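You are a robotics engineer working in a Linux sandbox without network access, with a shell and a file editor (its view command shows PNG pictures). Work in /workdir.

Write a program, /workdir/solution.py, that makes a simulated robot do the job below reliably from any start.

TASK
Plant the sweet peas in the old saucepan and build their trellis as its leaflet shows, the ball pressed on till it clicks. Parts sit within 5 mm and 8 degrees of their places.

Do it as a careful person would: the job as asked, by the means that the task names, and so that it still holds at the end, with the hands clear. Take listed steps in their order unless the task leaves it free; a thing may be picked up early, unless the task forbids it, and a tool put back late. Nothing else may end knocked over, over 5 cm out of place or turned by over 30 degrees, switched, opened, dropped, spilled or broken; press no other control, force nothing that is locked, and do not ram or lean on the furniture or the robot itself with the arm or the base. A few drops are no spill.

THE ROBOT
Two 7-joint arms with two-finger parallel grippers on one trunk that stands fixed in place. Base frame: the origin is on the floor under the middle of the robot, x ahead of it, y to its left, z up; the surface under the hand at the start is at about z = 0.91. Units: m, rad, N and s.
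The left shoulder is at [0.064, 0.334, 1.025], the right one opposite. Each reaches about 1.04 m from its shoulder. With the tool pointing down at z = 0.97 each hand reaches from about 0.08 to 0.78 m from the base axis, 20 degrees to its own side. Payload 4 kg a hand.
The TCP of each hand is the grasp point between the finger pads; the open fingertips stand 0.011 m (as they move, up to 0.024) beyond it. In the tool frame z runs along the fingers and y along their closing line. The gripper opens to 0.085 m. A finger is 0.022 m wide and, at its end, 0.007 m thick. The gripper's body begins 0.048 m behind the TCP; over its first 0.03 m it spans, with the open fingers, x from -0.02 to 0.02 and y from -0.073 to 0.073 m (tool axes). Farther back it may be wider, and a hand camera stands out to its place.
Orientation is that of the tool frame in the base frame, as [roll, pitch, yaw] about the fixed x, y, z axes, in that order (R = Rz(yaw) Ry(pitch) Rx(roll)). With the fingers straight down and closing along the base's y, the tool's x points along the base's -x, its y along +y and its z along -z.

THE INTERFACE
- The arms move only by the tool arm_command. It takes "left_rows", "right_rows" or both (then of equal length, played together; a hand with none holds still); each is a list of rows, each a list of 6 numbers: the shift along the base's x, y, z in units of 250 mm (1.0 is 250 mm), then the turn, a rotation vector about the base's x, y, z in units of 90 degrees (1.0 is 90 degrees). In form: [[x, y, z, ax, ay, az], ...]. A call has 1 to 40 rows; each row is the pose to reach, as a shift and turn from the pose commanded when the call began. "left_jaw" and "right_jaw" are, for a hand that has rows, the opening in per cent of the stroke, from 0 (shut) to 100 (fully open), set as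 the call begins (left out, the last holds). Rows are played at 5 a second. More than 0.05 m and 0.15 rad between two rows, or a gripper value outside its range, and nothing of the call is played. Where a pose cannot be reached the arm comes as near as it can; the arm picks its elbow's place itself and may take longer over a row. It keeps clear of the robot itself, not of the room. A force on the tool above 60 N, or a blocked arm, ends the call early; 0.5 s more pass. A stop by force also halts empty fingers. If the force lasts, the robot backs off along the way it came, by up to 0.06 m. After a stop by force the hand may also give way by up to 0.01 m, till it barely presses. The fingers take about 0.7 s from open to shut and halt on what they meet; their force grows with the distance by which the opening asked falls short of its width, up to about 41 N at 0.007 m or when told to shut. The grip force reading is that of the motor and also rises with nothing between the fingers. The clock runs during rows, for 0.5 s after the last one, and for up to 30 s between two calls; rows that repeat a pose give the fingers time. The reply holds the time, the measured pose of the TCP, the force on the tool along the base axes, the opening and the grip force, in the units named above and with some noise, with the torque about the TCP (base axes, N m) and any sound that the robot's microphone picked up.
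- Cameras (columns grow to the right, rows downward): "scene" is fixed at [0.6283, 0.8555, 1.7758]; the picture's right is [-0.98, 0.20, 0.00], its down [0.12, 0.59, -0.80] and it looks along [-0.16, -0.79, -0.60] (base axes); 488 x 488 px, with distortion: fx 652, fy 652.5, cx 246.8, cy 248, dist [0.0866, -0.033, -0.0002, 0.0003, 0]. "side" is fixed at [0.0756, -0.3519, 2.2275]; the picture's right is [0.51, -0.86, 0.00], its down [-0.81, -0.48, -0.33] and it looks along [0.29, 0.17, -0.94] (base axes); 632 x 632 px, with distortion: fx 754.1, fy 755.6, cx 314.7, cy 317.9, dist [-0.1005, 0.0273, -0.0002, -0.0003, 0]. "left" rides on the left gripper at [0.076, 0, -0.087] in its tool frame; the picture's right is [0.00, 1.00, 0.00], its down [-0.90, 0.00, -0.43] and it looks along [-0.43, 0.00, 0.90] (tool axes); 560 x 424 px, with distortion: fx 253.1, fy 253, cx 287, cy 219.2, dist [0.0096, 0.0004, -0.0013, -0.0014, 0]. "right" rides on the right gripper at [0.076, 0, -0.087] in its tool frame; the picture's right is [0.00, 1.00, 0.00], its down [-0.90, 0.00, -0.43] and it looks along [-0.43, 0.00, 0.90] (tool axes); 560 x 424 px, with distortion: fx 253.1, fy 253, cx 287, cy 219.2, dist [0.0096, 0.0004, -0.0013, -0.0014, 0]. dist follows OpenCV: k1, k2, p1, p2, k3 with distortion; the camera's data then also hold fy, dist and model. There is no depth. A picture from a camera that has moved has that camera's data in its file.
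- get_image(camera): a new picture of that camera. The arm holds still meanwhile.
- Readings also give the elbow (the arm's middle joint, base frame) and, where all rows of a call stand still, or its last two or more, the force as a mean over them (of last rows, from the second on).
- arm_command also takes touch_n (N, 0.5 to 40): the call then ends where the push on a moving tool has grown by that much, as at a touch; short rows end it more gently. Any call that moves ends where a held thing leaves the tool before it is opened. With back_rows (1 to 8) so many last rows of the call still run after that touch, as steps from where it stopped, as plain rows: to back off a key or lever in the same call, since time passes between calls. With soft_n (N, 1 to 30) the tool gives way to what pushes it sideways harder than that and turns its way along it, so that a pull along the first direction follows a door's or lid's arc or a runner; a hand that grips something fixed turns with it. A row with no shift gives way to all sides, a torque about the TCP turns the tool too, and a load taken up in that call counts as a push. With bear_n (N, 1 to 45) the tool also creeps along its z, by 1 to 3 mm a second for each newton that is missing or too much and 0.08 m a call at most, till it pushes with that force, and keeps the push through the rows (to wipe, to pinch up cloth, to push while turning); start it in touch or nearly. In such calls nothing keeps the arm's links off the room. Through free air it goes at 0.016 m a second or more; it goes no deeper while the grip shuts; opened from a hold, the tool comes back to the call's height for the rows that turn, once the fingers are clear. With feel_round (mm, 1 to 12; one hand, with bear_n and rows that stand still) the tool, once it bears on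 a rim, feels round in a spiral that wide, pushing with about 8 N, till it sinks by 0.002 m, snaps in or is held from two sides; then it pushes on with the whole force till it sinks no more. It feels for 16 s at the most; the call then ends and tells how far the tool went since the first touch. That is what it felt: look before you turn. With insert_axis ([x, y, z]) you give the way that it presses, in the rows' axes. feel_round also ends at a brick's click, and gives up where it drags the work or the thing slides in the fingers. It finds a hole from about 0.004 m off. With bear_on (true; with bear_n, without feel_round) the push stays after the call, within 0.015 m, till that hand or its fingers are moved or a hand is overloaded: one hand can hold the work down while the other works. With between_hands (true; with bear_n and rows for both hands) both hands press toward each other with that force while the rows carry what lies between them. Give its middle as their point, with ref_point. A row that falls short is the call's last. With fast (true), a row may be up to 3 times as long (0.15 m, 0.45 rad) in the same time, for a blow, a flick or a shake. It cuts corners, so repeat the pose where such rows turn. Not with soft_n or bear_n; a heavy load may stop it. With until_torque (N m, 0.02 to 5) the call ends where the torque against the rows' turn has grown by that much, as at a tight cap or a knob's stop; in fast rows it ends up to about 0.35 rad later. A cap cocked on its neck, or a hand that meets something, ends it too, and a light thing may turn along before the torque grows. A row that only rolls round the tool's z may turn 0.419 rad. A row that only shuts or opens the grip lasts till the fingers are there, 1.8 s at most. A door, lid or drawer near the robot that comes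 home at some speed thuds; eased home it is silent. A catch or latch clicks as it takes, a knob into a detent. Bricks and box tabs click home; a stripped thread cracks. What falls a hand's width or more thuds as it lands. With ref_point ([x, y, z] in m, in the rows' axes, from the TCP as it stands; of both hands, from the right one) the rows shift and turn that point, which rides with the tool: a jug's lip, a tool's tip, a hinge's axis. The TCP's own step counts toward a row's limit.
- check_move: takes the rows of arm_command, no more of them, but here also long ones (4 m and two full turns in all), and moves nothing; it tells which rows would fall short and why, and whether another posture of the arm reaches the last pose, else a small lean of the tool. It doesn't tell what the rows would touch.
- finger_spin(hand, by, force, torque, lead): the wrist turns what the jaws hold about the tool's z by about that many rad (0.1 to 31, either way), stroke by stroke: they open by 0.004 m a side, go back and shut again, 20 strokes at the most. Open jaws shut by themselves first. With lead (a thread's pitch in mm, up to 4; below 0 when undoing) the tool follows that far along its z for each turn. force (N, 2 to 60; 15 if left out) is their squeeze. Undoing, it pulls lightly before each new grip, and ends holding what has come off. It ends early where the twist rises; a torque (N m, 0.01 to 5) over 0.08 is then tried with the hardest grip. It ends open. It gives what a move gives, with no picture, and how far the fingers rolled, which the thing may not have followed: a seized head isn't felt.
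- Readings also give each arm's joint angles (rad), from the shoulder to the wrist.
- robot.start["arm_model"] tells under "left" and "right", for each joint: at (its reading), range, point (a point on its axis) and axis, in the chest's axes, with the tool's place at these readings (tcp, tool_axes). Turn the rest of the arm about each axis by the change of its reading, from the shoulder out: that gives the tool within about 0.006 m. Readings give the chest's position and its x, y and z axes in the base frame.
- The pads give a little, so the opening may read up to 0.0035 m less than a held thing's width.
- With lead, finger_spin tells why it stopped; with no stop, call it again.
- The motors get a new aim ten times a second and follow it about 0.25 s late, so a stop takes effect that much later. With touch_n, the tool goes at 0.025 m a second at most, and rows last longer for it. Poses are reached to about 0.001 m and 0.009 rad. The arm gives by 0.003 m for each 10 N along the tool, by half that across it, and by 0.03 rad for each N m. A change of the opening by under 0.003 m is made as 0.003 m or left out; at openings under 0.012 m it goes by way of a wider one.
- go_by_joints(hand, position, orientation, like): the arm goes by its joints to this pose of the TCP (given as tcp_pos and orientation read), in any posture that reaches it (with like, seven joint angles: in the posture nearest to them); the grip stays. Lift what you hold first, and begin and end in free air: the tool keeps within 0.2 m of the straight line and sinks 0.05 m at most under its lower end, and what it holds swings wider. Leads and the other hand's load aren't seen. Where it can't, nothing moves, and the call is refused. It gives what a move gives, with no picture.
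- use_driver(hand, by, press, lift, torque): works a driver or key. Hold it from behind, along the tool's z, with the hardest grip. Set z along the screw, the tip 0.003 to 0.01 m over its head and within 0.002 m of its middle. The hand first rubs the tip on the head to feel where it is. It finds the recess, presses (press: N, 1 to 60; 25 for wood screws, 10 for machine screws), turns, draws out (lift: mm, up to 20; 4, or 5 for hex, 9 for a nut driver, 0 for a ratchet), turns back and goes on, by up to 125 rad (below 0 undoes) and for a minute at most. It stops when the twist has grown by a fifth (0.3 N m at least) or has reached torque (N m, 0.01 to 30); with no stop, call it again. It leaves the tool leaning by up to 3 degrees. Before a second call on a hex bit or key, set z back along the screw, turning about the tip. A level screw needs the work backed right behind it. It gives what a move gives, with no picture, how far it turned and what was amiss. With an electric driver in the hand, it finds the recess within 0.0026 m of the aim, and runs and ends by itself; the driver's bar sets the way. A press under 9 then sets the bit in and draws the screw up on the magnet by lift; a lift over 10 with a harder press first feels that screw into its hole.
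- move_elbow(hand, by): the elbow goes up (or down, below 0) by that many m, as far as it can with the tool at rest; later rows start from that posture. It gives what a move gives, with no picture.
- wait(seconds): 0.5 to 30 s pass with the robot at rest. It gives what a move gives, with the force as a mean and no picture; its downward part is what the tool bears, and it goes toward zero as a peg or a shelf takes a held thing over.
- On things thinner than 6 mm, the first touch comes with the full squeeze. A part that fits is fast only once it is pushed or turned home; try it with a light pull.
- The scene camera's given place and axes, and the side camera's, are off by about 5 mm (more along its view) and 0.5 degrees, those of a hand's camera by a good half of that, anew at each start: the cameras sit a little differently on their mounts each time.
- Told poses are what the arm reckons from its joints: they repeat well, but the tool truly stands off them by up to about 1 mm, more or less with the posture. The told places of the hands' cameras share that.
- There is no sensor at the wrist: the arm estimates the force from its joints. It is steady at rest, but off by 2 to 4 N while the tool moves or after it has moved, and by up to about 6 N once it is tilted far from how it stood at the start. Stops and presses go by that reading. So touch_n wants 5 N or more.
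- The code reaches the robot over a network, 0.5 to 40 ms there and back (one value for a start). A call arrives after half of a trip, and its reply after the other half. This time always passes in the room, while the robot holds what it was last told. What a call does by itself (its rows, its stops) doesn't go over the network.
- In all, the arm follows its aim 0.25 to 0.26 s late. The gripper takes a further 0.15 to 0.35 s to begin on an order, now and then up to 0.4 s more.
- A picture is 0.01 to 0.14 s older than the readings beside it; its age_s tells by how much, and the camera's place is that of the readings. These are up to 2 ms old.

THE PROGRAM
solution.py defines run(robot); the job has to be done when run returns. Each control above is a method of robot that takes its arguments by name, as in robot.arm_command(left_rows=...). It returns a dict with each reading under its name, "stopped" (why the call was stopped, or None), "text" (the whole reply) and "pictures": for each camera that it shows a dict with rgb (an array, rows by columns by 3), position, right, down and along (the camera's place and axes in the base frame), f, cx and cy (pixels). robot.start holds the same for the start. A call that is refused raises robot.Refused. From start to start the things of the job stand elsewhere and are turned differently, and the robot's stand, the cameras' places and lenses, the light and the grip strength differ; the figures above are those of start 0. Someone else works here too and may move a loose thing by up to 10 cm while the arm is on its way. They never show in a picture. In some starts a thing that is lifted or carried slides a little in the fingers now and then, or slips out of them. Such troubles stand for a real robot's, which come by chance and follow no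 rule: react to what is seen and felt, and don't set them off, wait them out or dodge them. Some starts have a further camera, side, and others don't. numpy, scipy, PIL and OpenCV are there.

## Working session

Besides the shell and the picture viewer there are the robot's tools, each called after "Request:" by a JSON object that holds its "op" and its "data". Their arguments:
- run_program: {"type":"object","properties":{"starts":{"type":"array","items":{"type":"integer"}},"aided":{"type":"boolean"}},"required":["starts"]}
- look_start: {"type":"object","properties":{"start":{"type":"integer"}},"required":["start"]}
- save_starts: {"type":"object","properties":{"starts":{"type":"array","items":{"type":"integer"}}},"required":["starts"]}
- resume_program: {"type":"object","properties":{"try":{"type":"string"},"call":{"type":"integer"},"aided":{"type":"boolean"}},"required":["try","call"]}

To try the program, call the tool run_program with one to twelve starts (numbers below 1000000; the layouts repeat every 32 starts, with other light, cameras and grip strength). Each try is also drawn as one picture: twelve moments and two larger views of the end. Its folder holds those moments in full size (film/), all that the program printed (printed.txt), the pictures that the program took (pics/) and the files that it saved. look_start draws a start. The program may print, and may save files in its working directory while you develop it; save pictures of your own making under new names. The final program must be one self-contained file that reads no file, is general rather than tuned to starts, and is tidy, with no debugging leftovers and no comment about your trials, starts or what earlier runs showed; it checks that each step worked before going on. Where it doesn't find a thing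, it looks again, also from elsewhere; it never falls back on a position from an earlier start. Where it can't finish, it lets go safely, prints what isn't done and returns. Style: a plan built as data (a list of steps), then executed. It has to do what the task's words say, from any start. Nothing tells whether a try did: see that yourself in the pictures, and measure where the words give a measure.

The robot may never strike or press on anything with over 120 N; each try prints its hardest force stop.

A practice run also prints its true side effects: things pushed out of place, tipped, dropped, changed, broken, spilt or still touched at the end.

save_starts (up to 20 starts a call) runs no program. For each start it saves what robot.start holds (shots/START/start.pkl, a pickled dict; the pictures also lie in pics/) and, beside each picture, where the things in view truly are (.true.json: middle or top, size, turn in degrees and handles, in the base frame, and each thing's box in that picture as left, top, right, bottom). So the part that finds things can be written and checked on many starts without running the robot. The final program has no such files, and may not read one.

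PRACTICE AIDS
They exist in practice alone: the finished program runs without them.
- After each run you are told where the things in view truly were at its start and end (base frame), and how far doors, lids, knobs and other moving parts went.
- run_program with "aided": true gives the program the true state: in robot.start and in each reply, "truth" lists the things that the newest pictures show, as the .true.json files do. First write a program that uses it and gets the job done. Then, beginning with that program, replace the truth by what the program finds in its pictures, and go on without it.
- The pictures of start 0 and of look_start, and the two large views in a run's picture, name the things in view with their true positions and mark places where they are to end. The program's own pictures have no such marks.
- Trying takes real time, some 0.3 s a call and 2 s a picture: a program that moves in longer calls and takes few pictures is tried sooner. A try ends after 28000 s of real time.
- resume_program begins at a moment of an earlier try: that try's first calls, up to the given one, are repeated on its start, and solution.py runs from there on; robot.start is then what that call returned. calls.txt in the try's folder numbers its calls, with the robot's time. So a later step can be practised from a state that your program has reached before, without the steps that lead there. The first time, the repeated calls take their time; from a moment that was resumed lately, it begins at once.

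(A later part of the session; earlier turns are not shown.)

```bash
cd /workdir; cat src/c_vision.py src/d_arm.py
```

```text
# ---------------------------------------------------------------- seeing

# colour: (hue, half width of the hues, least saturation)
HUES = {"red": (4, 10, 0.35), "wood": (28, 7, 0.33), "straw": (44, 10, 0.27), "brass": (46, 14, 0.36),
        "yellow": (48, 12, 0.42), "green": (108, 30, 0.24), "blue": (217, 20, 0.26)}


def ramp(value, middle, width):
    return np.clip((value - middle) / width + 0.5, 0, 1)


def sample(image, uv, outside=0):
    uv = np.asarray(uv, np.float32)
    return cv2.remap(image, uv[..., 0], uv[..., 1], cv2.INTER_LINEAR, borderValue=outside)


def camera_pose(picture):
    axes = np.array([picture["right"], picture["down"], picture["along"]], float).T
    return pose(picture["position"], Rotation.from_matrix(axes).as_matrix())


class View:
    """One picture, with its camera's pose and the part of it that the robot does not cover."""

    def __init__(self, picture, hand, correction, spheres):
        self.hand = hand
        self.told = camera_pose(picture)
        self.frame = self.told @ correction
        self.focal = np.array([picture["f"], picture.get("fy", picture["f"])])
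        self.centre = np.array([picture["cx"], picture["cy"]])
        self.dist = np.asarray(picture.get("dist", np.zeros(5)), float)
        image = cv2.GaussianBlur(np.asarray(picture["rgb"], np.float32), (0, 0), 0.7)
        usable = image[(image.min(2) > 25) & (image.max(2) < 245)]
        self.image = image / np.median(usable / usable.mean(1, keepdims=True), 0)
        self.hsv = cv2.cvtColor(self.image / 255, cv2.COLOR_RGB2HSV)
        self.maps = {}
        self.free = self.uncovered(spheres)
        self.depth = np.full(self.free.shape, 9.0, np.float32)

    def rays(self, uv):
        """Directions of these pixels in the base frame."""
        lens = np.array([[self.focal[0], 0, self.centre[0]], [0, self.focal[1], self.centre[1]], [0, 0, 1]])
        flat = cv2.undistortPoints(np.reshape(uv, (-1, 1, 2)).astype(float), lens, self.dist)[:, 0]
        return unit(np.c_[flat, np.ones(len(flat))]) @ self.frame[:3, :3].T

    def uncovered(self, spheres):
        height, width = self.image.shape[:2]
        grid = np.stack(np.meshgrid(np.arange(1.5, width, 4), np.arange(1.5, height, 4)), -1)
        towards = spheres[:, :3] - self.frame[:3, 3]
        distance, radius = np.linalg.norm(towards, axis=1), spheres[:, 3] + 0.001
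        apart = distance > radius + 0.005
        limit = np.sqrt(distance[apart] ** 2 - radius[apart] ** 2)
        hidden = (self.rays(grid).astype(np.float32) @ towards[apart].T.astype(np.float32) > limit).any(1)
        free = cv2.resize(np.float32(~hidden).reshape(grid.shape[:2]), (width, height))
        return cv2.erode(np.float32(free > 0.5), np.ones((7, 7)), borderValue=0)

    def project(self, points, frame=None):
        local = place(inverse(self.frame if frame is None else frame), points)
        depth = local[..., 2]
        x, y = np.clip(local[..., :2] / np.maximum(depth, 0.01)[..., None], -2, 2).T
        k1, k2, p1, p2, k3 = self.dist
        r2 = x * x + y * y
        scale = 1 + r2 * (k1 + r2 * (k2 + r2 * k3))
        bent = np.array([x * scale + 2 * p1 * x * y + p2 * (r2 + 2 * x * x),
                         y * scale + p1 * (r2 + 2 * y * y) + 2 * p2 * x * y]).T
        return np.where(depth[..., None] > 0.01, bent * self.focal + self.centre, -999.0), depth

    def colour(self, name):
        """How much each pixel looks like this colour; white and black count relative to their neighbours."""
        if name not in self.maps:
            hue, saturation, value = self.hsv.transpose(2, 0, 1)
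            if name == "white":
                result = np.log(self.image.min(2) + 12) / 1.1
            elif name == "black":
                result = -np.log(self.image.mean(2) + 6) / 0.9
            else:
                middle, width, least = HUES[name]
                off = np.abs((hue - middle + 180) % 360 - 180)
                result = ramp(width, off, 0.7 * width) * ramp(saturation, least, 0.2) * ramp(value, 0.06, 0.05)
            self.maps[name] = result.astype(np.float32)
        return self.maps[name]

    def heed(self, things):
        """Note how far off these things are at each pixel, for they hide what lies behind them."""
        height, width = np.array(self.free.shape) // 3 + 1
        nearest = np.full((height, width), 9.0, np.float32)
        for thing in things:
            uv, depth = self.project(place(thing.frame, thing.shape.cloud))
            u, v = np.floor(uv / 3).astype(int).T
            inside = (u >= 0) & (u < width) & (v >= 0) & (v < height)
            np.minimum.at(nearest, (v[inside], u[inside]), depth[inside])
        self.depth = cv2.resize(cv2.erode(nearest, np.ones((3, 3))), None, fx=3, fy=3, interpolation=cv2.INTER_NEAREST)

    def shows(self, uv, depth):
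        return sample(self.free, uv) * (sample(self.depth, uv) > np.asarray(depth) - 0.012)


def outline(shape, frame, view, camera):
    """Points on a shape's outline in a view (in the shape's frame), their outward normals and colours."""
    covered = np.zeros(view.free.shape, np.uint8)
    points, normals, colours = [np.zeros((0, 3))], [np.zeros((0, 2))], []
    for colour, corners in shape.pieces:
        uv, depth = view.project(place(frame, corners), camera)
        if depth.min() < 0.02:
            continue
        hull = cv2.convexHull(uv.astype(np.float32), returnPoints=False)[:, 0]
        after = np.roll(hull, -1)
        sides = uv[after] - uv[hull]
        lengths = np.linalg.norm(sides, axis=1) + 1e-9
        marks = np.arange(1.0, lengths.sum(), 2.0)
        side = np.searchsorted(np.cumsum(lengths), marks)
        share = ((np.cumsum(lengths)[side] - marks) / lengths[side])[:, None]
        points.append(corners[hull[side]] * share + corners[after[side]] * (1 - share))
        normals.append(sides[side, ::-1] * (1, -1) / lengths[side, None])
        colours += [colour] * len(side)
        cv2.fillConvexPoly(covered, np.round(uv[hull] * 16).astype(np.int32), 255, shift=4)
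    points, normals, colours = np.vstack(points), np.vstack(normals), np.array(colours)
    if len(points):
        uv, depth = view.project(place(frame, points), camera)
        keep = (sample(covered, [uv + 2.2 * normals])[0] < 40) & (view.shows([uv], [depth])[0] > 0.9)
        points, normals, colours = points[keep], normals[keep], colours[keep]
    return points, normals, colours


def edges(view, uv, normals, colours, reach):
    """How far along each normal (pixels) the colour really ends, and how clearly."""
    offsets = np.arange(-reach - 2.5, reach + 2.6, 0.5)
    lines = uv[:, None] + offsets[:, None] * normals[:, None]
    likeness = np.zeros(lines.shape[:2], np.float32)
    for name in set(colours):
        likeness[colours == name] = sample(view.colour(name), lines[colours == name])
    inside = (likeness[:, :-10] + likeness[:, 2:-8]) / 2
    beyond = (likeness[:, 10:] + likeness[:, 8:-2]) / 2
    free = sample(view.free, lines)
    step = np.clip(inside - beyond, 0, 1) * np.minimum(free[:, :-10], free[:, 10:])
    pixels = sample(view.image, lines)
    slope = np.linalg.norm(pixels[:, 4:] - pixels[:, :-4], axis=2)
    before, at, behind = slope[:, 2:-4], slope[:, 3:-3], slope[:, 4:-2]
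    peak = (at >= before) & (at > behind)
    score = step * peak * np.sqrt(at) * np.exp(-0.5 * (offsets[5:-5] / reach) ** 2)
    best = np.arange(len(uv)), score.argmax(1)
    bend = np.minimum(before[best] + behind[best] - 2 * at[best], -1e-6)
    found = offsets[5:-5][best[1]] + 0.25 * (before[best] - behind[best]) / bend
    return found, np.where(score[best] > 0, ramp(step[best], 0.25, 0.3), 0)


@dataclass
class Guess:
    """Where a shape is thought to be, how sure that is (shift and turn in a pivot's axes), and how well it fits."""
    shape: Shape
    frame: np.ndarray
    doubt: tuple
    pivot: np.ndarray = None
    match: list = field(default_factory=list)
    count: list = field(default_factory=list)

    @property
    def quality(self):
        """The best share of the outline that one view confirms."""
        return max([m / max(c, 30) for m, c in zip(self.match, self.count)], default=0.0)


POSTURE_DOUBT = (0.0006, 0.0006, 0.0006, 0.002, 0.002, 0.002)
MOUNT_DOUBT = (0.004, 0.004, 0.004, 0.008, 0.008, 0.008)


def fit(guesses, views, reaches=(10, 6, 4, 2.5, 2.5), calibrate=False):
    """Move the guesses till their outlines lie on the pictures' edges. Returns the cameras' mount corrections."""
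    first_view, first_mount = 6 * len(guesses), 6 * (len(guesses) + len(views))
    first_blur = first_mount + 6 * len(HANDS)
    doubt = np.concatenate([g.doubt for g in guesses] + [POSTURE_DOUBT] * len(views)
                           + [np.multiply(MOUNT_DOUBT, 1 if calibrate else 1e-3)] * len(HANDS)
                           + [[0.3] * (len(guesses) * len(views))])
    state = np.zeros(len(doubt))
    starts = [g.frame for g in guesses]
    pivots = [pose(g.frame[:3, 3]) if g.pivot is None else g.pivot for g in guesses]

    def camera(j):
        mount = first_mount + 6 * HANDS.index(views[j].hand)
        own = first_view + 6 * j
        return views[j].frame @ twist(state[mount:mount + 6] + state[own:own + 6]), own, mount

    for reach in reaches:
        marks = []
        for (i, guess), (j, view) in product(enumerate(guesses), enumerate(views)):
            points, normals, colours = outline(guess.shape, guess.frame, view, camera(j)[0])
            if len(points):
                uv = view.project(place(guess.frame, points), camera(j)[0])[0]
                found, clear = edges(view, uv, normals, colours, reach * guess.shape.rough ** 0.7 // 0.5 * 0.5)
                marks.append((i, j, points, normals, (uv * normals).sum(1) + found, clear))
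        for _ in range(4):
            normal, gradient = np.diag(doubt ** -2.0), -state / doubt ** 2
            for guess in guesses:
                guess.match, guess.count = [0.0] * len(views), [0] * len(views)
            for i, j, points, normals, wanted, clear in marks:
                guess, (frame, own, mount) = guesses[i], camera(j)
                blur = first_blur + i * len(views) + j
                world = place(guess.frame, points)
                local = place(inverse(frame), world)
                miss = wanted - (views[j].project(world, frame)[0] * normals).sum(1) - state[blur]
                pull = normals * views[j].focal / local[:, 2:]
                pull = np.c_[pull, -(pull * local[:, :2]).sum(1) / local[:, 2]]
                pivot = pivots[i] @ pose(state[6 * i:6 * i + 3])
                at_pivot = pull @ frame[:3, :3].T @ pivot[:3, :3]
                rows = np.zeros((len(points), len(state)))
                rows[:, 6 * i:6 * i + 6] = np.c_[at_pivot, np.cross(place(inverse(pivot), world), at_pivot)]
                rows[:, own:own + 6] = rows[:, mount:mount + 6] = -np.c_[pull, np.cross(local, pull)]
                rows[:, blur] = 1
                spread = 0.22 * reach * guess.shape.rough
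                weight = clear / (1 + (miss / spread) ** 2) ** 2 / (spread + 0.3) ** 2 / guess.shape.rough
                normal += rows.T @ (rows * weight[:, None])
                gradient += rows.T @ (weight * miss)
                guess.match[j] = float((clear * (np.abs(miss) < 1.2 * guess.shape.rough)).sum())
                guess.count[j] = len(points)
            state += np.linalg.solve(normal, gradient)
            for i, guess in enumerate(guesses):
                guess.frame = pivots[i] @ twist(state[6 * i:6 * i + 6]) @ inverse(pivots[i]) @ starts[i]
    return {hand: twist(state[first_mount + 6 * k:first_mount + 6 * k + 6]) for k, hand in enumerate(HANDS)}


def probes(shape, frame):
    """Points in a resting shape and just beside it, as (colour, point, weight)."""
    random = np.random.default_rng(1)
    cloud = place(frame, shape.cloud)
    around = cloud[random.integers(len(cloud), size=1500)] + [polar(0.009, a) for a in random.uniform(0, 360, 1500)]
    around = around[cKDTree(cloud[:, :2]).query(around[:, :2])[0] > 0.006]
    result = []
    for colour, pieces in shape.inner.items():
        inner = thin_out(place(frame, np.vstack(pieces)), 0.002)
        outer = around[cKDTree(inner).query(around)[0] < 0.017]
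        for points, sign in ((inner, 1), (outer, -1)):
            points = points[random.permutation(len(points))[:70]]
            result += [(colour, point, sign / len(points) / len(shape.inner)) for point in points]
    return result


def search(shape, rests, yaws, views, area, number=4):
    """The likeliest poses of a shape that rests in one of these ways, as (score, pose), the best first."""
    cell, layer = 0.003, 0.008
    (x0, x1), (y0, y1) = area
    xs, ys = np.arange(x0, x1, cell), np.arange(y0, y1, cell)
    reach = int(max(np.linalg.norm(place(rest, shape.sparse)[:, :2], axis=1).max() for rest in rests) / cell) + 8
    grid = np.stack(np.meshgrid(x0 + cell * np.arange(-reach, len(xs) + reach),
                                y0 + cell * np.arange(-reach, len(ys) + reach), indexing="ij"), -1)
    layers = {}

    def seen_at(colour, level):
        if (colour, level) not in layers:
            total, weight = 0, 0
            for view in views:
                uv, depth = view.project(np.dstack([grid, np.full(grid.shape[:2], level * layer)]))
                likeness = view.colour(colour)
                if colour not in HUES:
                    likeness = np.clip(1.5 * (likeness - cv2.GaussianBlur(likeness, (0, 0), 12)), 0, 0.8)
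                free = view.shows(uv, depth)
                total, weight = total + free * sample(likeness, uv), weight + free
            layers[colour, level] = total / np.maximum(weight + 0.3, 1)
        return layers[colour, level]

    best, choice = np.full((len(xs), len(ys)), -1.0), np.zeros((len(xs), len(ys)), int)
    frames = []
    for rest in rests:
        marks = probes(shape, rest)
        for yaw in yaws:
            score = np.zeros(best.shape, np.float32)
            points = place(turn(Z, yaw), [point for _, point, _ in marks])
            for (colour, _, weight), (x, y, z) in zip(marks, points):
                i, j = reach + round(x / cell), reach + round(y / cell)
                score += weight * seen_at(colour, round(z / layer))[i:i + len(xs), j:j + len(ys)]
            choice[score > best] = len(frames)
            best = np.maximum(best, score)
            frames.append(turn(Z, yaw) @ rest)
    found = []
    for _ in range(number):
        i, j = np.unravel_index(best.argmax(), best.shape)
        found.append((float(best[i, j]), shifted(frames[choice[i, j]], (xs[i], ys[j], 0))))
        best[max(i - 11, 0):i + 12, max(j - 11, 0):j + 12] = -1
    return found


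# ---------------------------------------------------------------- the robot's body

def fingertip(width):
    """How far the fingertips stand beyond the TCP at this opening."""
    return np.sqrt(0.0571 ** 2 - (width / 2 - 0.0049) ** 2) - 0.0325


def hand_spheres(width):
    """The gripper as spheres in the tool frame: x, y, z, radius, and the room that each should keep."""
    tip, half = fingertip(width), width / 2
    knuckle = (0.057 + 0.005 * min(width / 0.03, 1), -0.062 - 0.3 * width)
    bars = [((0, 0, -0.137), (0, 0, -0.26), 0.041), ((0, 0, -0.103), (0, 0, -0.117), 0.024),
            ((0, -0.024, -0.084), (0, 0.024, -0.084), 0.021), ((0, -0.008, -0.066), (0, 0.008, -0.066), 0.02),
            ((0.04, 0, -0.12), (0.081, 0, -0.099), 0.008)]
    bars += [(polar(0.026, a, -0.112), polar(0.026, a + 45, -0.112), 0.014) for a in range(0, 360, 45)]
    for side in (-1, 1):
        bars += [((x, side * (half + 0.0035), tip - 0.0035), (x, side * (half + 0.0035), tip - 0.034), 0.0036)
                 for x in (-0.0075, 0, 0.0075)]
        for x in (-0.006, 0.006):
            elbow = (x, side * (half + 0.024), tip - 0.051)
            bars += [((x, side * (half + 0.008), tip - 0.012), (x, side * (half + 0.008), tip - 0.045), 0.0062),
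                     ((x, side * (half + 0.012), tip - 0.048), elbow, 0.008),
                     (elbow, (x, side * knuckle[0], knuckle[1]), 0.0085),
                     ((2.1 * x, side * (half + 0.008), tip - 0.046), (2.1 * x, side * 0.013, -0.075), 0.007)]
        bars += [((0.081, side * 0.006, -0.099), (0.081, side * 0.006, -0.099), 0.018),
                 ((-0.045, side * 0.007, -0.094), (-0.045, side * 0.007, -0.11), 0.015),
                 ((0.064, side * 0.032, -0.154), (0.064, 0, -0.154), 0.019)]
    spheres = []
    for a, b, radius in bars:
        count = 1 + int(np.ceil(np.linalg.norm(np.subtract(a, b)) / (1.2 * radius)))
        spheres += [(*p, radius, 0.4 * radius - 0.0014 if radius < 0.015 else 0.005)
                    for p in np.linspace(a, b, count)]
    return np.array(spheres)


class Arm:
    """Kinematics of one arm, for many postures at a time."""
    # spheres between two joints: the joints, the share of the way, the radius and the room to keep
    LINKS = [(1, 3, k / 8, 0.056, 0.003 * k) for k in range(2, 8)] + [(3, 5, 0, 0.072, 0.025)] \
        + [(3, 5, k / 7, 0.052, 0.025 - 0.0025 * k) for k in range(1, 7)] + [(3, 5, 1, 0.062, 0.007)]

    def __init__(self, start, hand):
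        model = start["arm_model"][hand]
        chest = pose(start["chest position"], np.array(start["chest axes"]).T)
        self.zero = np.array(model["at"])
        self.low, self.high = np.array(model["range"]).T
        self.points = place(chest, model["point"])
        self.axes = unit(np.array(model["axis"]) @ chest[:3, :3].T)
        self.tool = chest @ pose(model["tcp"], Rotation.from_matrix(np.array(model["tool_axes"]).T).as_matrix())
        (tool,), (joints,), (axes,) = self.forward(np.zeros((1, 7)))
        self.signs = np.sign(axes.sum(1))
        self.upright = tool[:3, :3]
        self.shoulder = np.r_[joints[0, :2], joints[1, 2]]
        self.lengths = np.diff([joints[1, 2], joints[3, 2], joints[5, 2], tool[2, 3]])

    def forward(self, q):
        """Tool poses, joint places and joint axes."""
        frames = np.tile(np.eye(4), (len(q), 1, 1))
        joints, axes = np.empty((len(q), 7, 3)), np.empty((len(q), 7, 3))
        for i in range(7):
            rotation = frames[:, :3, :3]
            joints[:, i] = rotation @ self.points[i] + frames[:, :3, 3]
            axes[:, i] = rotation @ self.axes[i]
            frames[:, :3, :3] = rotation @ turns(self.axes[i], q[:, i] - self.zero[i])
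            frames[:, :3, 3] = joints[:, i] - frames[:, :3, :3] @ self.points[i]
        return frames @ self.tool, joints, axes

    def follow(self, q, goal, rounds=3):
        """The nearest postures that put the tool at a pose close by, and which of them get there."""
        for k in range(rounds + 1):
            tools, joints, axes = self.forward(q)
            d = goal[:3, :3] @ tools[:, :3, :3].transpose(0, 2, 1)
            miss = np.c_[goal[:3, 3] - tools[:, :3, 3], (d - d.transpose(0, 2, 1))[:, [2, 0, 1], [1, 2, 0]] / 2]
            if k == rounds:
                return q, np.abs(miss).max(1) < 0.002
            jacobian = np.concatenate([np.cross(axes, tools[:, None, :3, 3] - joints), axes], 2)
            square = jacobian.transpose(0, 2, 1) @ jacobian + 1e-5 * np.eye(6)
            q = q + (jacobian @ np.linalg.solve(square, miss[..., None]))[..., 0]

    def postures(self, goal):
        """Postures with the elbow up that reach a pose."""
        upper, fore, hand = self.lengths
        reach = goal[:3, 3] - hand * goal[:3, 2] - self.shoulder
        distance = np.linalg.norm(reach)
        if not 0.24 < distance < upper + fore - 0.004:
            return np.zeros((0, 7))
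        along = reach / distance
        up = unit(Z - along * along[2])
        part = (distance ** 2 + upper ** 2 - fore ** 2) / (2 * distance)
        swivel = turns(along, np.radians(np.arange(-72, 73, 9))) @ up
        elbow = part * along + np.sqrt(upper ** 2 - part ** 2) * swivel
        found = []
        for s2, s6 in product((1, -1), repeat=2):
            q1, q2 = np.arctan2(s2 * elbow[:, 1], s2 * elbow[:, 0]), s2 * np.arccos(elbow[:, 2] / upper)
            frames = turns(Z, q1) @ turns(Y, q2)
            forearm = np.einsum("nji,nj->ni", frames, unit(reach - elbow))
            q3, q4 = np.arctan2(forearm[:, 1], forearm[:, 0]), np.arccos(forearm[:, 2])
            m = (frames @ turns(Z, q3) @ turns(Y, q4)).transpose(0, 2, 1) @ goal[:3, :3] @ self.upright.T
            found.append(np.c_[q1, q2, q3, q4, np.arctan2(s6 * m[:, 1, 2], s6 * m[:, 0, 2]),
                               s6 * np.arccos(np.clip(m[:, 2, 2], -1, 1)),
                               np.arctan2(s6 * m[:, 2, 1], -s6 * m[:, 2, 0])] * self.signs)
        q, reached = self.follow(np.vstack(found), goal, 4)
        return q[reached & (self.slack(q) > 0.05)]

    def slack(self, q):
        """How far (rad) the postures are from a joint's end, or from a stretched elbow."""
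        return np.minimum(np.minimum(q - self.low, self.high - q).min(-1), q[..., 3] - 0.3)

    def link_spheres(self, joints):
        """Upper arm and forearm as spheres, like hand_spheres but in the base frame."""
        a, b, share, radius, room = (np.array(column) for column in zip(*self.LINKS))
        centres = joints[:, a] + share[:, None] * (joints[:, b] - joints[:, a])
        return np.dstack([centres, np.broadcast_to(np.c_[radius, room], (len(joints), len(a), 2))])

    def spheres(self, q, at_tool):
        tools, joints, _ = self.forward(q)
        return np.concatenate([self.link_spheres(joints), carry(tools, at_tool)], 1)


def carry(tools, spheres):
    """Spheres of the tool frame at each of these tool poses."""
    result = np.tile(spheres, (len(tools), 1, 1))
    result[..., :3] = spheres[:, :3] @ tools[:, :3, :3].transpose(0, 2, 1) + tools[:, None, :3, 3]
    return result
```

```bash
cd /workdir; cat src/e_room.py src/f_mover.py
```

```text
# ---------------------------------------------------------------- the room

FAR = 0.04                 # gaps wider than this count as this
MAST = [(0, 0, z, 0.05, 0.02) for z in np.arange(0.8, 1.9, 0.06)]


class Room:
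    """What the arms have to keep off: the table, the wall, the leaflet's stand and the things."""

    def __init__(self):
        self.things = []
        self.floor = TABLE + CANE_LENGTH + 0.02
        self.wall, self.back = -0.5, 0.62
        self.leeway = 0.0          # how much of the room to keep is given up where a part stands in a tight spot

    def measure(self, views):
        """Find where the dark table ends at the wall on the right and at the leaflet ahead."""
        def border(points):
            bright = seen = 0
            for view in views:
                uv = view.project(points)[0]
                free = sample(view.free, uv)
                bright, seen = bright + free * sample(view.colour("white"), uv), seen + free
            profile = np.array([np.median(b[s > 0.5] / s[s > 0.5]) if s.max() > 0.5 else np.nan
                                for b, s in zip(bright, seen)])
            windows = np.lib.stride_tricks.sliding_window_view(profile, 32)
            rise = np.nan_to_num(np.median(windows[:, 16:], 1) - windows[:, :16].mean(1))
            if rise.max() < 0.3:
                raise Trouble("the table's edges are not in sight")
            first = np.argmax(rise > 0.9 * rise.max())
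            window = np.nan_to_num(profile[first:first + 32], nan=np.nanmax(profile))
            steps = [window[k:k + 3].mean() - window[k - 3:k].mean() for k in range(12, 26)]
            return points[first + 11 + np.argmax(steps):, 0][:2].mean(0)

        ys, xs = np.meshgrid(np.arange(-0.35, -0.8, -0.002), np.arange(0.32, 0.6, 0.01), indexing="ij")
        self.wall = border(np.dstack([xs, ys, np.full(xs.shape, TABLE)]))[1]
        xs, ys = np.meshgrid(np.arange(0.5, 0.85, 0.002), np.arange(-0.25, 0.03, 0.01), indexing="ij")
        self.back = border(np.dstack([xs, ys, np.full(xs.shape, TABLE)]))[0] - 0.004

    def gaps(self, spheres, ignore=()):
        """The room to spare for each sphere of each set."""
        centres, need = spheres[..., :3], spheres[..., 3] + spheres[..., 4] - self.leeway
        x, y, z = np.moveaxis(centres, -1, 0)
        leaflet = np.maximum((self.back + 0.55 * (z - TABLE) - x) * 0.87, self.wall + 0.22 - y)
        table = np.maximum(z - self.floor, 0.19 - x)
        gaps = np.minimum(np.minimum.reduce([table, leaflet, y - self.wall, self.back + 0.2 - x]) - need, FAR)
        low, high = (centres - need[..., None]).min((0, 1)), (centres + need[..., None]).max((0, 1))
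        for thing in self.things:
            if thing in ignore or thing.frame is None:
                continue
            corners = place(thing.frame, block(thing.shape.low, thing.shape.high))
            first, last = corners.min(0) - FAR, corners.max(0) + FAR
            if (first < high).all() and (last > low).all():
                near = (z < last[2] + need) & (y > first[1] - need) & (y < last[1] + need) \
                    & (x > first[0] - need) & (x < last[0] + need)
                if near.any():
                    distance = thing.shape.tree.query(place(inverse(thing.frame), centres[near]),
                                                      distance_upper_bound=FAR + need[near].max())[0]
                    gaps[near] = np.minimum(gaps[near], distance - need[near])
        return gaps

    def gap(self, spheres, ignore=()):
        return self.gaps(spheres, ignore).min(-1)

    def in_sight(self, eye, points, spheres, ignore=()):
        """Which points nothing hides from an eye: neither a thing nor these spheres."""
        length = np.linalg.norm(eye - points, axis=1)
        along = np.minimum(np.arange(0.016, 0.3, 0.005), length[:, None])
        rays = points[:, None] + along[..., None] * unit(eye - points)[:, None]
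        clear = self.gap(np.dstack([rays, np.full((*along.shape, 2), (0.003, 0))]), ignore) > 0
        offsets = spheres[:, :3] - points[:, None]
        nearest = np.clip(np.einsum("nmk,nk->nm", offsets, unit(eye - points)), 0, length[:, None])
        passing = np.linalg.norm(offsets - nearest[..., None] * unit(eye - points)[:, None], axis=2)
        return clear & (passing > spheres[:, 3] + 0.002).all(1)


def apart(spheres, others):
    """The least room to spare between each set of spheres and some other spheres."""
    others = np.asarray(others)
    distance = cdist(spheres[..., :3].reshape(-1, 3), others[:, :3]) - others[:, 3] - others[:, 4]
    return (distance.min(1).reshape(spheres.shape[:-1]) - spheres[..., 3] - spheres[..., 4]).min(-1)


# ---------------------------------------------------------------- moving

STROKE = 0.085
CAMERA = np.array([0.076, 0, -0.087])
LEVERS = np.array([0.7, 0.8, 0.55, 0.6, 0.3, 0.33, 0.12])    # how far each joint swings the hand, per rad
MARGIN = 0.01                                                # kept to spare on free paths
HAND_BULK = np.array([(0, 0, z, 0.046, 0.008) for z in (-0.12, -0.17, -0.22, -0.27)]
                     + [(0, y, z, r, 0.008) for z, r in ((-0.065, 0.04), (-0.012, 0.034)) for y in (-0.036, 0.036)]
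                     + [(0.072, 0, -0.1, 0.034, 0.008), (0.055, 0, -0.155, 0.052, 0.008)])
NO_LOAD = np.zeros((0, 5))


def other(hand):
    return HANDS[hand == "left"]


def travel(a, b):
    return np.linalg.norm((a - b) * (LEVERS + 0.2), axis=-1)


def load_spheres(shape, in_tool):
    points = place(in_tool, shape.sparse)
    return np.c_[points, np.full((len(points), 2), (0.004, 0))]


def along(tools, spacing):
    """Tool poses on the straight ways between these, no farther apart than the spacing."""
    result = [tools[0]]
    for a, b in zip(tools, tools[1:]):
        count = int(np.linalg.norm(difference(a, b) * (1, 1, 1, 0.2, 0.2, 0.2)) / spacing) + 1
        result += [between(a, b, (k + 1) / count) for k in range(count)]
    return np.array(result)


class Pathfinder:
    """Grows two trees of free ways in joint space till they meet, then straightens the path."""

    def __init__(self, arm, allowed, random):
        self.arm, self.allowed, self.random = arm, allowed, random

    @staticmethod
    def steps(a, b):
        return np.linspace(a, b, int(np.abs(b - a) @ LEVERS / 0.025) + 2)[1:]

    def free(self, a, b):
        postures = self.steps(a, b)
        return all(self.allowed(postures[k::4]).all() for k in (1, 3, 0, 2) if k < len(postures))

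    def extend(self, tree, aim, branch=None):
        """Grow a branch (the nearest, if none is given) toward an aim; returns it, or None if it is stuck."""
        branch = branch or tree[travel(np.array([b[-1] for b in tree]), aim).argmin()]
        postures = self.steps(branch[-1], aim)
        for first in range(0, len(postures), 6):
            good = self.allowed(postures[first:first + 6])
            if not good.all():
                postures = postures[:int(0.75 * (first + good.argmin()))]
                break
        if len(postures):
            tree.append(branch + [postures[-1]])
            return tree[-1]
        return None

    def sprout(self, end):
        """A tree that begins with the straight ways out of a tight spot."""
        tree, tool = [[end]], self.arm.forward(end[None])[0][0]
        for way in (Z, -tool[:3, 2], Z - tool[:3, 2], Z - X, Z + Y - X):
            branch = [end]
            for distance in (0.03, 0.07, 0.12, 0.18, 0.25):
                (aim,), (reached,) = self.arm.follow(branch[-1][None], shifted(tool, distance * unit(way)))
                branch = reached and self.arm.slack(aim) > 0.04 and self.extend(tree, aim, branch)
                if not branch or (branch[-1] != aim).any():
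                    break
        return tree

    def between(self, start, goal):
        if self.free(start, goal):
            return [start, goal]
        trees = [self.sprout(start), self.sprout(goal)]
        for attempt in range(500):
            tree, facing = trees[attempt % 2], trees[1 - attempt % 2]
            near = tree[self.random.integers(len(tree))][-1]
            near = near + self.random.random() ** 2 * (facing[0][0] - near)
            aim = near + self.random.normal(0, self.random.uniform(0.05, 0.3 + attempt / 500), 7) * (1 - LEVERS / 2)
            branch = self.extend(tree, np.clip(aim, self.arm.low + 0.06, self.arm.high - 0.06))
            answer = branch and self.extend(facing, branch[-1])
            if answer and (answer[-1] == branch[-1]).all():
                path = branch + answer[-2::-1]
                return self.straighten(path[::-1] if attempt % 2 else path)
        return None

    def straighten(self, path):
        for _ in range(3):
            short = [0]
            while short[-1] < len(path) - 1:
                short.append(next(k for k in range(len(path) - 1, short[-1], -1)
                                  if k == short[-1] + 1 or self.free(path[short[-1]], path[k])))
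            path = [path[k] for k in short]
            for k in range(1, len(path) - 1):
                legs = travel(np.array(path[k - 1:k + 1]), np.array(path[k:k + 2]))
                straight = path[k - 1] + legs[0] / legs.sum() * (path[k + 1] - path[k - 1])
                for share in [0.5, 0.25] + [0.7 * joint for joint in np.eye(7)]:
                    nearer = path[k] + share * (straight - path[k])
                    if travel(nearer, path[k]) > 0.04 and self.free(path[k - 1], nearer) and self.free(nearer, path[k + 1]):
                        path[k] = nearer
        return path


class Mover:
    """The robot's readings, cameras and moves."""

    def __init__(self, robot, room):
        self.robot, self.room, self.readings = robot, room, robot.start
        self.arms = {hand: Arm(robot.start, hand) for hand in HANDS}
        self.mounts = {hand: np.eye(4) for hand in HANDS}
        self.loads = {hand: NO_LOAD for hand in HANDS}
        self.random = np.random.default_rng(0)

    def tool(self, hand):
        rotation = Rotation.from_euler("xyz", self.readings[hand + "_orientation"]).as_matrix()
        return pose(self.readings[hand + "_tcp_pos"], rotation)

    def posture(self, hand):
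        return np.array(self.readings[hand + "_joint angles"])

    def width(self, hand):
        return float(np.clip(self.readings[hand + "_width"], 0, STROKE))

    def body(self, hand):
        return self.arms[hand].spheres(self.posture(hand)[None], hand_spheres(self.width(hand)))[0]

    def bulk(self, hand, postures=None):
        """The arm as a few large spheres, now or in each of these postures."""
        postures = self.posture(hand)[None] if postures is None else postures
        return self.arms[hand].spheres(postures, np.vstack([HAND_BULK, self.loads[hand][::6] + (0, 0, 0, 0.01, 0)]))

    def view(self, hand):
        picture = self.robot.get_image(camera=hand)["pictures"][hand]
        return View(picture, hand, self.mounts[hand], np.vstack([self.body(h) for h in HANDS]))

    def call(self, control, **arguments):
        try:
            self.readings = getattr(self.robot, control)(**arguments)
        except self.robot.Refused as refusal:
            raise Trouble(f"the robot refused a move: {refusal}") from refusal
        return self.readings["stopped"]

    def jaw(self, hand, width):
        opening = float(np.clip(100 * width / STROKE, 0, 100))
        return self.call("arm_command", **{hand + "_rows": [[0.0] * 6], hand + "_jaw": opening})

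    def line(self, hand, goal, speed=0.1, **options):
        """Move straight; returns why the move was stopped, if it was."""
        step = difference(self.tool(hand), goal)
        count = int(min(max(np.linalg.norm(step[:3]) / (0.2 * speed), np.linalg.norm(step[3:]) / 0.1), 39)) + 1
        rows = np.outer(np.arange(1, count + 1) / count, step / np.repeat([0.25, np.pi / 2], 3))
        return self.call("arm_command", **{hand + "_rows": rows.tolist()}, **options)

    def routes(self, hand, tools, margin=0.0):
        """Arm postures along straight moves through these tool poses: (postures, room to spare)."""
        arm = self.arms[hand]
        tools = along(tools, 0.04)
        route = arm.postures(tools[0])[:, None]
        for tool in tools[1:]:
            if len(route):
                q, reached = arm.follow(route[:, -1], tool)
                route = np.concatenate([route, q[:, None]], 1)[reached & (arm.slack(q) > 0.05)]
        if not len(route):
            return route, np.zeros(0)
        links = arm.link_spheres(arm.forward(route.reshape(-1, 7))[1])
        fixed = MAST + [(*self.arms[other(hand)].shoulder + z * Z, 0.06, 0.04) for z in (0, 0.1, 0.2, 0.3)]
        spare = np.minimum(self.room.gap(links), apart(links, fixed)).reshape(route.shape[:2]).min(1)
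        keep = spare > margin
        return route[keep], np.minimum(spare, 0.15 * arm.slack(route).min(1))[keep]

    def path(self, hand, goal):
        """Postures from here to a goal, with free and straight ways between them in joint space."""
        arm, load = self.arms[hand], self.loads[hand]
        at_tool = np.vstack([hand_spheres(self.width(hand)), load])
        others = np.vstack([self.bulk(other(hand))[0], MAST])

        def spare(postures):
            """Room to the things and the robot; the hand stays off the table, and a load low over it."""
            spheres = arm.spheres(postures, at_tool)
            lowest = (spheres[..., 2] - spheres[..., 3])[:, len(arm.LINKS):].min(1)
            x, _, z = spheres[:, -1, :3].T
            return np.c_[self.room.gap(spheres), apart(self.bulk(hand, postures), others), lowest - TABLE - 0.07,
                         np.minimum(x - 0.25, TABLE + 0.55 - z) if len(load) else np.ones(len(x))]

        ends = np.array([self.posture(hand), goal])
        at_ends = spare(ends) - (0.002, 0.002, 0.01, 0.03)

        def allowed(postures):
            """Near an end that is itself tight, less room is asked for."""
            gained = widening * np.abs(postures[:, None] - ends) @ LEVERS
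            return (spare(postures) > np.minimum((at_ends + gained[..., None]).min(1), MARGIN)).all(1)

        for widening in (0.06, 0.02, 0.008):
            path = Pathfinder(arm, allowed, self.random).between(*ends)
            if path:
                return path
        return None

    def swing(self, hand, start, goal):
        """Go by the joints, in pieces that keep the tool near a straight line."""
        tools = self.arms[hand].forward(np.linspace(start, goal, 17))[0]
        points, largest = tools[:, :3, 3], np.abs(goal - start).max()
        if largest < 0.003:
            return
        if np.linalg.norm(points - np.linspace(points[0], points[-1], 17), axis=1).max() < 0.1 \
                and points[:, 2].min() > points[[0, -1], 2].min() - 0.03 and largest < 1.1:
            orientation = Rotation.from_matrix(tools[-1, :3, :3]).as_euler("xyz")
            try:
                self.readings = self.robot.go_by_joints(hand=hand, position=points[-1].tolist(),
                                                        orientation=orientation.tolist(), like=goal.tolist())
            except self.robot.Refused:
                if largest < 0.15:
                    self.line(hand, tools[-1])
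            if self.readings["stopped"]:
                raise Trouble(f"the {hand} arm was {self.readings['stopped']}")
            if largest < 0.15 or np.abs(difference(self.tool(hand), tools[-1])).max() < 0.03:
                return
        self.swing(hand, start, (start + goal) / 2)
        self.swing(hand, (start + goal) / 2, goal)

    def go(self, hand, route, may_ask=True):
        """Go to the first posture of a route; the other arm makes way for all of it."""
        sweep = np.vstack(self.bulk(hand, route))
        if apart(self.bulk(other(hand)), sweep) < MARGIN and may_ask:
            self.make_way(other(hand), sweep)
        path = self.path(hand, route[0])
        if path is None and may_ask:
            self.make_way(other(hand), np.vstack(self.bulk(hand, np.linspace(self.posture(hand), route[0], 6))))
            path = self.path(hand, route[0])
        if path is None:
            raise NoRoom(f"no free way for the {hand} arm")
        for start, goal in zip(path, path[1:]):
            self.swing(hand, start, goal)

    def take_up(self, hand, options, sweep=NO_LOAD, may_ask=False):
        """Go to one of these (cost, tool pose), the cheapest with the way there counted in."""
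        at_tool = np.vstack([hand_spheres(self.width(hand)), self.loads[hand]])
        others = np.vstack([MAST, sweep] + ([] if may_ask else [self.bulk(other(hand))[0]]))
        found, count = [], 0
        for cost, tool in options:
            if apart(carry(tool[None], HAND_BULK), others) > MARGIN \
                    and self.room.gap(carry(tool[None], at_tool)) > 1.5 * MARGIN:
                routes, spare = self.routes(hand, [tool], MARGIN)
                if len(routes):
                    clear = apart(self.bulk(hand, routes[:, 0]), others)
                    costs = cost + travel(routes[:, 0], self.posture(hand)) - 20 * np.minimum(spare, clear)
                    if clear.max() > 1.5 * MARGIN:
                        best = np.where(clear > 1.5 * MARGIN, costs, np.inf).argmin()
                        found.append((costs[best], routes[best]))
                        count += 1
            if count == 40:
                break
        for _, route in sorted(found, key=lambda option: option[0])[:3]:
            try:
                return self.go(hand, route, may_ask)
            except NoRoom:
                continue
        raise NoRoom(f"no free place for the {hand} hand")

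    def make_way(self, hand, sweep):
        side, here = SIDES[hand], self.tool(hand)
        tools = [shifted(pointing(azimuth, tilt, above), (x, side * y, z)) for x, y, z, azimuth, tilt, above
                 in product((0.24, 0.33), (0.2, 0.3, 0.4), np.arange(1.12, 1.7, 0.12), (-40, 0, 40), (15, 60), (0, 1))]
        tools += [shifted(here, (-x, side * y, z)) for x, y, z in product((0, 0.06, 0.12), repeat=3)]
        options = [(np.linalg.norm(difference(here, tool) * (2, 2, 2, 0.5, 0.5, 0.5)), tool) for tool in tools]
        options.sort(key=lambda option: option[0])
        try:
            self.take_up(hand, options, sweep + (0, 0, 0, 0.03, 0))
        except NoRoom:
            self.take_up(hand, options, sweep)

    def watch(self, hand, *aim, **options):
        self.aim_camera(hand, *aim, **options)
        return self.view(hand)

    def aim_camera(self, hand, points, distance, dislike, sweep=NO_LOAD, ignore=(), may_ask=False):
        """Turn a camera on these points from a direction that is little disliked and that nothing blocks."""
        points = np.reshape(points, (-1, 3))
        middle = (points.min(0) + points.max(0)) / 2
        blocking = self.bulk(other(hand))[0, :0 if may_ask else None] if sweep is NO_LOAD else self.body(other(hand))
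        here = self.tool(hand)
        options = []
        for azimuth, elevation, farther in product(range(0, 360, 15), (10, 25, 40, 55, 70), (1, 1.3, 1.7)):
            toward = polar(np.cos(np.radians(elevation)), azimuth, np.sin(np.radians(elevation)))
            eye = middle + farther * distance * toward
            if np.linalg.norm(eye - self.arms[hand].shoulder) > 0.9 or dislike(azimuth, elevation) > 10:
                continue
            hidden = 1 - self.room.in_sight(eye, points, np.vstack([blocking, MAST]), ignore).mean()
            for roll in range(0, 360, 90):
                tool = pointing(azimuth + 180, 90 - elevation, False) @ turn(Z, roll) @ turn(Y, 10)
                tool = shifted(tool, eye - place(tool, CAMERA))
                cost = dislike(azimuth, elevation) + 8 * hidden + 3 * (farther - 1)
                options.append((cost + 0.3 * np.linalg.norm(difference(here, tool)[3:]), tool))
        self.take_up(hand, sorted(options, key=lambda option: option[0]), sweep, may_ask)
```

```bash
cd /workdir; cat src/g_plan.py src/h_eyes.py
```

```text
# ---------------------------------------------------------------- the plan

@dataclass
class Grip:
    """A way to hold a part: the tool's pose in the part's frame, the opening, and how little it is liked."""
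    tool: np.ndarray
    width: float
    cost: float


def pinch(point, width, depth, cost, azimuth, tilt, camera_above, roll=0):
    """The grip whose fingertips reach that deep beyond a point of the part."""
    tool = pose(point) @ pointing(azimuth, tilt, camera_above) @ turn(Z, roll)
    return Grip(tool @ pose((0, 0, depth - fingertip(width))), width, cost)


def hoop_grips(sleeve):
    """By a sleeve, or else by the ring between two sleeves; the fingers close along a radius."""
    grips = [pinch(polar(CIRCLE, 0, 0.0125), sleeve, 0.003, abs(tilt - 50) / 20 + 0.3 * (not above), way, tilt, above)
             for way, tilt, above in product((90, -90), (30, 40, 50, 60, 68), (0, 1))]
    return grips + [pinch(polar(CIRCLE, a, 0.004 + 0.009 * np.sin(np.radians(tilt))), 0.007, 0, 1.0, a + way, tilt, above)
                    for a, way, tilt, above in product((30, 60, 90), (90, -90), (0, 20, 40), (0, 1))]


def standing(height=0.0):
    return pose((0, 0, TABLE + height))


def lying(height, middle, tilt=90):
    return standing(height) @ turn(Y, tilt) @ pose((0, 0, -middle))


@dataclass(eq=False)
class Thing:
    name: str
    shape: Shape
    period: int            # degrees after which it is the same again; 0 if it is round
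    rests: list            # how it is laid out, then how else it can come to rest
    grips: list = ()
    looks: Shape = None    # what the cameras look for, if not its shape
    frame: np.ndarray = None
    slot: np.ndarray = None    # its pose in the rack's frame, while it stands there
    placed: bool = False

    def __post_init__(self):
        self.looks = self.looks or self.shape

    def alike(self, spacing=15):
        """The turns about its axis that leave it the same."""
        return [turn(Z, a) for a in range(0, 360, self.period or spacing)]


@dataclass
class Step:
    """Put one of the parts at its seat in the pan's frame; it meets its mates at the height of entry above that."""
    parts: list
    mates: list
    seat: np.ndarray
    entry: float
    drop: float = 0.0      # the fingers let go that far above the seat
    extra: float = 0.002
    press: float = 0.0     # N with which it is pressed home


def make_plan():
    """The things on the table, and the leaflet's steps."""
    seedling_grips = [pinch((0, 0, 0.05), 0.038, 0.012, 0, 0, 0, False)] \
        + [pinch((0, 0, 0.052), 0.038, 0.007, tilt / 15, 0, tilt, above) for tilt, above in product((25, 50), (0, 1))]
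    label_grips = [pinch((0, 0, 0.083), 0.016, 0.003, abs(tilt - 45) / 40 + abs(askew) / 15 + above + way / 60,
                         way + askew, tilt, above) for way, askew, tilt, above
                   in product((0, 180), range(0, -35, -5), range(32, 69, 6), (0, 1))]
    cane_grips = [pinch((0, 0, 0.183), 0.008, 0.011, abs(tilt - 55) / 20 + 0.5 * above, 0, tilt, above)
                  for tilt, above in product((45, 60, 75), (0, 1))]
    dome_grips = [pinch(dome_leg(0, 55), 0.007, 0.01, abs(tilt - 45) / 20, 180, tilt, above)
                  for tilt, above in product((30, 45, 60), (0, 1))]
    ball_grips = [pinch((0, 0, BALL_NECK), 0.03, depth, abs(tilt - 60) / 30 + abs(roll) / 30 + (depth < 0.008), 0, tilt, above, roll)
                  for depth, tilt, above, roll in product((0.008, 0.004), (45, 60, 75, 88), (0, 1), (0, -25, 25))]
    ball_grips += [pinch((0, 0, 0.02), 0.0395, 0.008, 3, 0, 90, 0, roll) for roll in (-90, 90)]

    pan = Thing("saucepan", PAN, 360, [standing()], looks=ALL_MARKS)
    rack = Thing("rack", RACK, 180, [standing()])
    seedlings = [Thing(f"seedling {n}", SEEDLING, 0, [standing(), lying(0.0165, 0.036, 88)], seedling_grips)
                 for n in (1, 2, 3)]
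    label = Thing("label", LABEL, 360, [standing(0.005), lying(0.0022, 0.047)], label_grips)
    canes = [Thing(f"cane {n}", CANE, 0, [standing(0.005), lying(0.011, LOW_BEAD)], cane_grips) for n in (1, 2, 3)]
    blue = Thing("blue hoop", BLUE_HOOP, 120, [standing()], hoop_grips(0.0244))
    white = Thing("white hoop", WHITE_HOOP, 120, [standing()], hoop_grips(0.0186))
    top = Thing("dome", DOME, 120, [standing()], dome_grips)
    ball = Thing("ball", BALL, 0, [lying(BALL_RADIUS, BALL_NECK), standing()], ball_grips)

    feet = SOIL - FERRULE_DEPTH
    dome_seat = feet + CANE_LENGTH - SOCKET_DEPTH
    steps = [Step(seedlings, [pan], pose(hole - HOLE_DEPTH * Z), HOLE_DEPTH, drop=0.002, extra=0) for hole in HOLES]
    steps += [Step([label], [pan], pose(SLOT - SLOT_DEPTH * Z), SLOT_DEPTH)]
    steps += [Step(canes, [pan], pose(ferrule - FERRULE_DEPTH * Z), FERRULE_DEPTH) for ferrule in FERRULES]
    steps += [Step([blue], canes, pose((feet + LOW_BEAD) * Z), CANE_LENGTH - LOW_BEAD),
              Step([white], canes, pose((feet + HIGH_BEAD) * Z), CANE_LENGTH - HIGH_BEAD),
              Step([top], canes, pose(dome_seat * Z), SOCKET_DEPTH, extra=0.012),
              Step([ball], [top], pose((dome_seat + PEG_FOOT) * Z), PEG_TOP - PEG_FOOT, press=25)]
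    return [pan, rack, *canes, label, blue, white, top, ball, *seedlings], steps


# ---------------------------------------------------------------- finding things

TOP = ((0.2, 0.75), (-0.68, 0.3))        # the part of the table that is searched
# hand, the middle of what it looks at, and the camera's azimuth and elevation as seen from there
SURVEY = [("left", (0.45, 0.0), 170, 70), ("right", (0.45, -0.38), 170, 70),
          ("left", (0.58, -0.15), 90, 70), ("right", (0.58, -0.38), 110, 70),
          ("left", (0.36, -0.2), 90, 55), ("right", (0.4, -0.45), 130, 70),
          ("left", (0.55, -0.35), 70, 55), ("left", (0.5, 0.1), 120, 70)]
CALIBRATION = {"left": [(180, 70), (120, 40), (75, 55), (200, 40)], "right": [(180, 70), (200, 40), (255, 55), (150, 45)]}


def near_to(azimuth, elevation):
    """A dislike of camera directions that grows with their distance from this one."""
    return lambda a, e: (abs((a - azimuth + 180) % 360 - 180) * np.cos(np.radians(elevation)) + abs(e - elevation)) / 10


def around(frame, reach):
    return [(max(low, middle - reach), min(high, middle + reach)) for middle, (low, high) in zip(frame[:2, 3], TOP)]


class Eyes:
    """Keeps the places of the things up to date."""

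    def __init__(self, mover, room):
        self.mover, self.room = mover, room
        self.pan, self.rack = room.things[:2]

    def heed(self, views, *but):
        for view in views:
            view.heed([thing for thing in self.room.things
                       if thing.frame is not None and (thing not in but or thing.shape is PAN)])

    @staticmethod
    def resting(thing, frame, doubt=0.01):
        """A guess for a thing that rests on something level."""
        leaning = {CANE: 0.02, LABEL: 0.01, BALL: 0.15}.get(thing.shape, 0.002)
        turning = 0.03 if thing.shape is LABEL and frame[2, 2] > 0.9 else 0.3
        return Guess(thing.looks, frame, (doubt, doubt, 0.0001, leaning, leaning, turning))

    def find(self, thing, views, area, fallen=False):
        """Search an area for a thing; tells whether it was found."""
        self.heed(views, thing)
        twins = [t.frame for t in self.room.things if t.shape is thing.shape and t is not thing and t.frame is not None]
        guesses = []
        for rest in thing.rests[:None if fallen else 1]:
            upright = rest[2, 2] > 0.9
            yaws = range(-60, 60, 5) if upright and thing.period in (120, 360) else \
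                [0] if upright and not thing.period else range(0, 180 if upright else 360, 10)
            for score, frame in search(thing.looks, [rest], yaws, views, area):
                guess = self.resting(thing, frame)
                if score > 0.25:
                    fit([guess], views)
                    if guess.quality > 0.5 and all(np.linalg.norm((guess.frame - t)[:3, 3]) > 0.02 for t in twins):
                        guesses.append((score * guess.quality, guess.frame))
        if guesses:
            thing.frame = max(guesses, key=lambda guess: guess[0])[1]
            if thing.shape in (BLUE_HOOP, WHITE_HOOP):
                self.find_sleeves(thing, views)
        return bool(guesses)

    def find_sleeves(self, hoop, views):
        guesses = [self.resting(hoop, hoop.frame @ turn(Z, a)) for a in range(0, 120, 8)]
        for guess in guesses:
            fit([guess], views, reaches=(4, 2.5))
        hoop.frame = max(guesses, key=lambda guess: sum(guess.match) / (sum(guess.count) + 1)).frame

    def find_racked(self, thing, views, fallen):
        """Find a cane or the label in the rack; tells whether it is there."""
        if self.rack.frame is None or thing.shape not in (CANE, LABEL):
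            return False
        self.heed(views, thing)
        self.rack.frame = self.rack.frame @ turn(Z, 180 * (self.rack.frame[0, 0] < 0))
        free = [slot for slot in RACK_SLOTS if all(t.slot is not slot for t in self.room.things)]
        guesses = [self.resting(thing, self.rack.frame @ slot, 0.004) for slot in free]
        for guess in guesses:
            fit([guess], views)
        best = max(range(len(free)), key=lambda k: guesses[k].quality)
        if guesses[best].quality > (0.2 if len(free) == 1 and not fallen else 0.5):
            thing.frame, thing.slot = guesses[best].frame, free[best]
        return thing.slot is not None

    def confirm(self, thing, views, doubt=0.01):
        """Refine a thing's place if it is still about where it was. What stands in the rack counts as one thing."""
        racked = [t for t in self.room.things if t.slot is not None]
        if thing in racked or (thing is self.rack and racked):
            self.heed(views, *racked)
            shape = Shape([(colour, place(t.slot, corners)) for t in racked for colour, corners in t.shape.pieces])
            guess = Guess(shape, self.rack.frame, (doubt, doubt, 0.0001, 0.003, 0.003, 10 * doubt), pose(thing.frame[:3, 3]))
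            thing = self.rack
        else:
            self.heed(views, thing)
            guess = self.resting(thing, thing.frame, doubt)
        fit([guess], views)
        if guess.quality > 0.4:
            self.move(thing, guess.frame)
        return guess.quality > 0.4

    def move(self, thing, frame):
        """Note a thing's new place; what stands in it goes along."""
        for part in self.room.things:
            if thing is self.rack and part.slot is not None:
                part.frame = frame @ part.slot
            if thing is self.pan and part.placed:
                part.frame = frame @ inverse(thing.frame) @ part.frame
        thing.frame = frame

    def look_round(self, things, views=(), least=0, fallen=False):
        """Look from one place after another till all these things are found."""
        views = list(views)
        for count, (hand, target, azimuth, elevation) in enumerate(SURVEY, 1):
            if len(self.mover.loads[hand]):
                hand = other(hand)
            try:
                views.append(self.mover.watch(hand, (*target, TABLE + 0.05), 0.4, near_to(azimuth, elevation),
                                              ignore=self.room.things, may_ask=True))
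            except Trouble as trouble:
                print(f"One look is left out: {trouble}.")
            if count >= least and all([self.spot(thing, views, TOP, fallen) for thing in things]):
                return views
        raise Trouble("not found: " + ", ".join(thing.name for thing in things if thing.frame is None))

    def spot(self, thing, views, area, fallen):
        """Whether a thing's place is known, or can be told from these views."""
        return thing.frame is not None or self.find_racked(thing, views, fallen) \
            or (fallen or thing.shape is not LABEL) and self.find(thing, views, area, fallen)

    def find_again(self, thing, views, fallen=False):
        """Find a thing that is not where it was: near there first, then anywhere."""
        lost = [thing]
        if thing.slot is not None:
            lost = [self.rack] + [t for t in self.room.things if t.slot is not None]
        area = around(lost[0].frame, 0.14)
        for t in lost:
            t.frame = t.slot = None
        if not all([self.spot(t, views, area, fallen) for t in lost]):
            views = self.look_round(lost, views, fallen=True)
        self.confirm(thing, views)

    def survey(self):
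        """Find everything from above, then learn from close looks at the pan how the cameras sit."""
        mover, room = self.mover, self.room
        views = [mover.view(hand) for hand in HANDS]
        room.measure(views)
        for hand in HANDS:
            tool = mover.tool(hand)
            mover.line(hand, shifted(tool @ turn(Y, -20), max(room.floor + 0.05 - tool[2, 3], 0) * Z))
        views = self.look_round(room.things, views, least=2)
        room.floor = TABLE
        for hand, directions in CALIBRATION.items():
            views += [mover.watch(hand, place(self.pan.frame, FERRULES), 0.24, near_to(*direction), may_ask=True)
                      for direction in directions]
        sharp = [thing for thing in room.things if thing.shape in (PAN, BLUE_HOOP, WHITE_HOOP, DOME)]
        self.heed(views, *sharp)
        mover.mounts = fit([self.resting(thing, thing.frame) for thing in sharp], views, calibrate=True)
        for view in views:
            view.frame = view.told @ mover.mounts[view.hand]
        room.measure(views)
        for thing in room.things:
            if thing.slot is None:
                self.confirm(thing, views)
```

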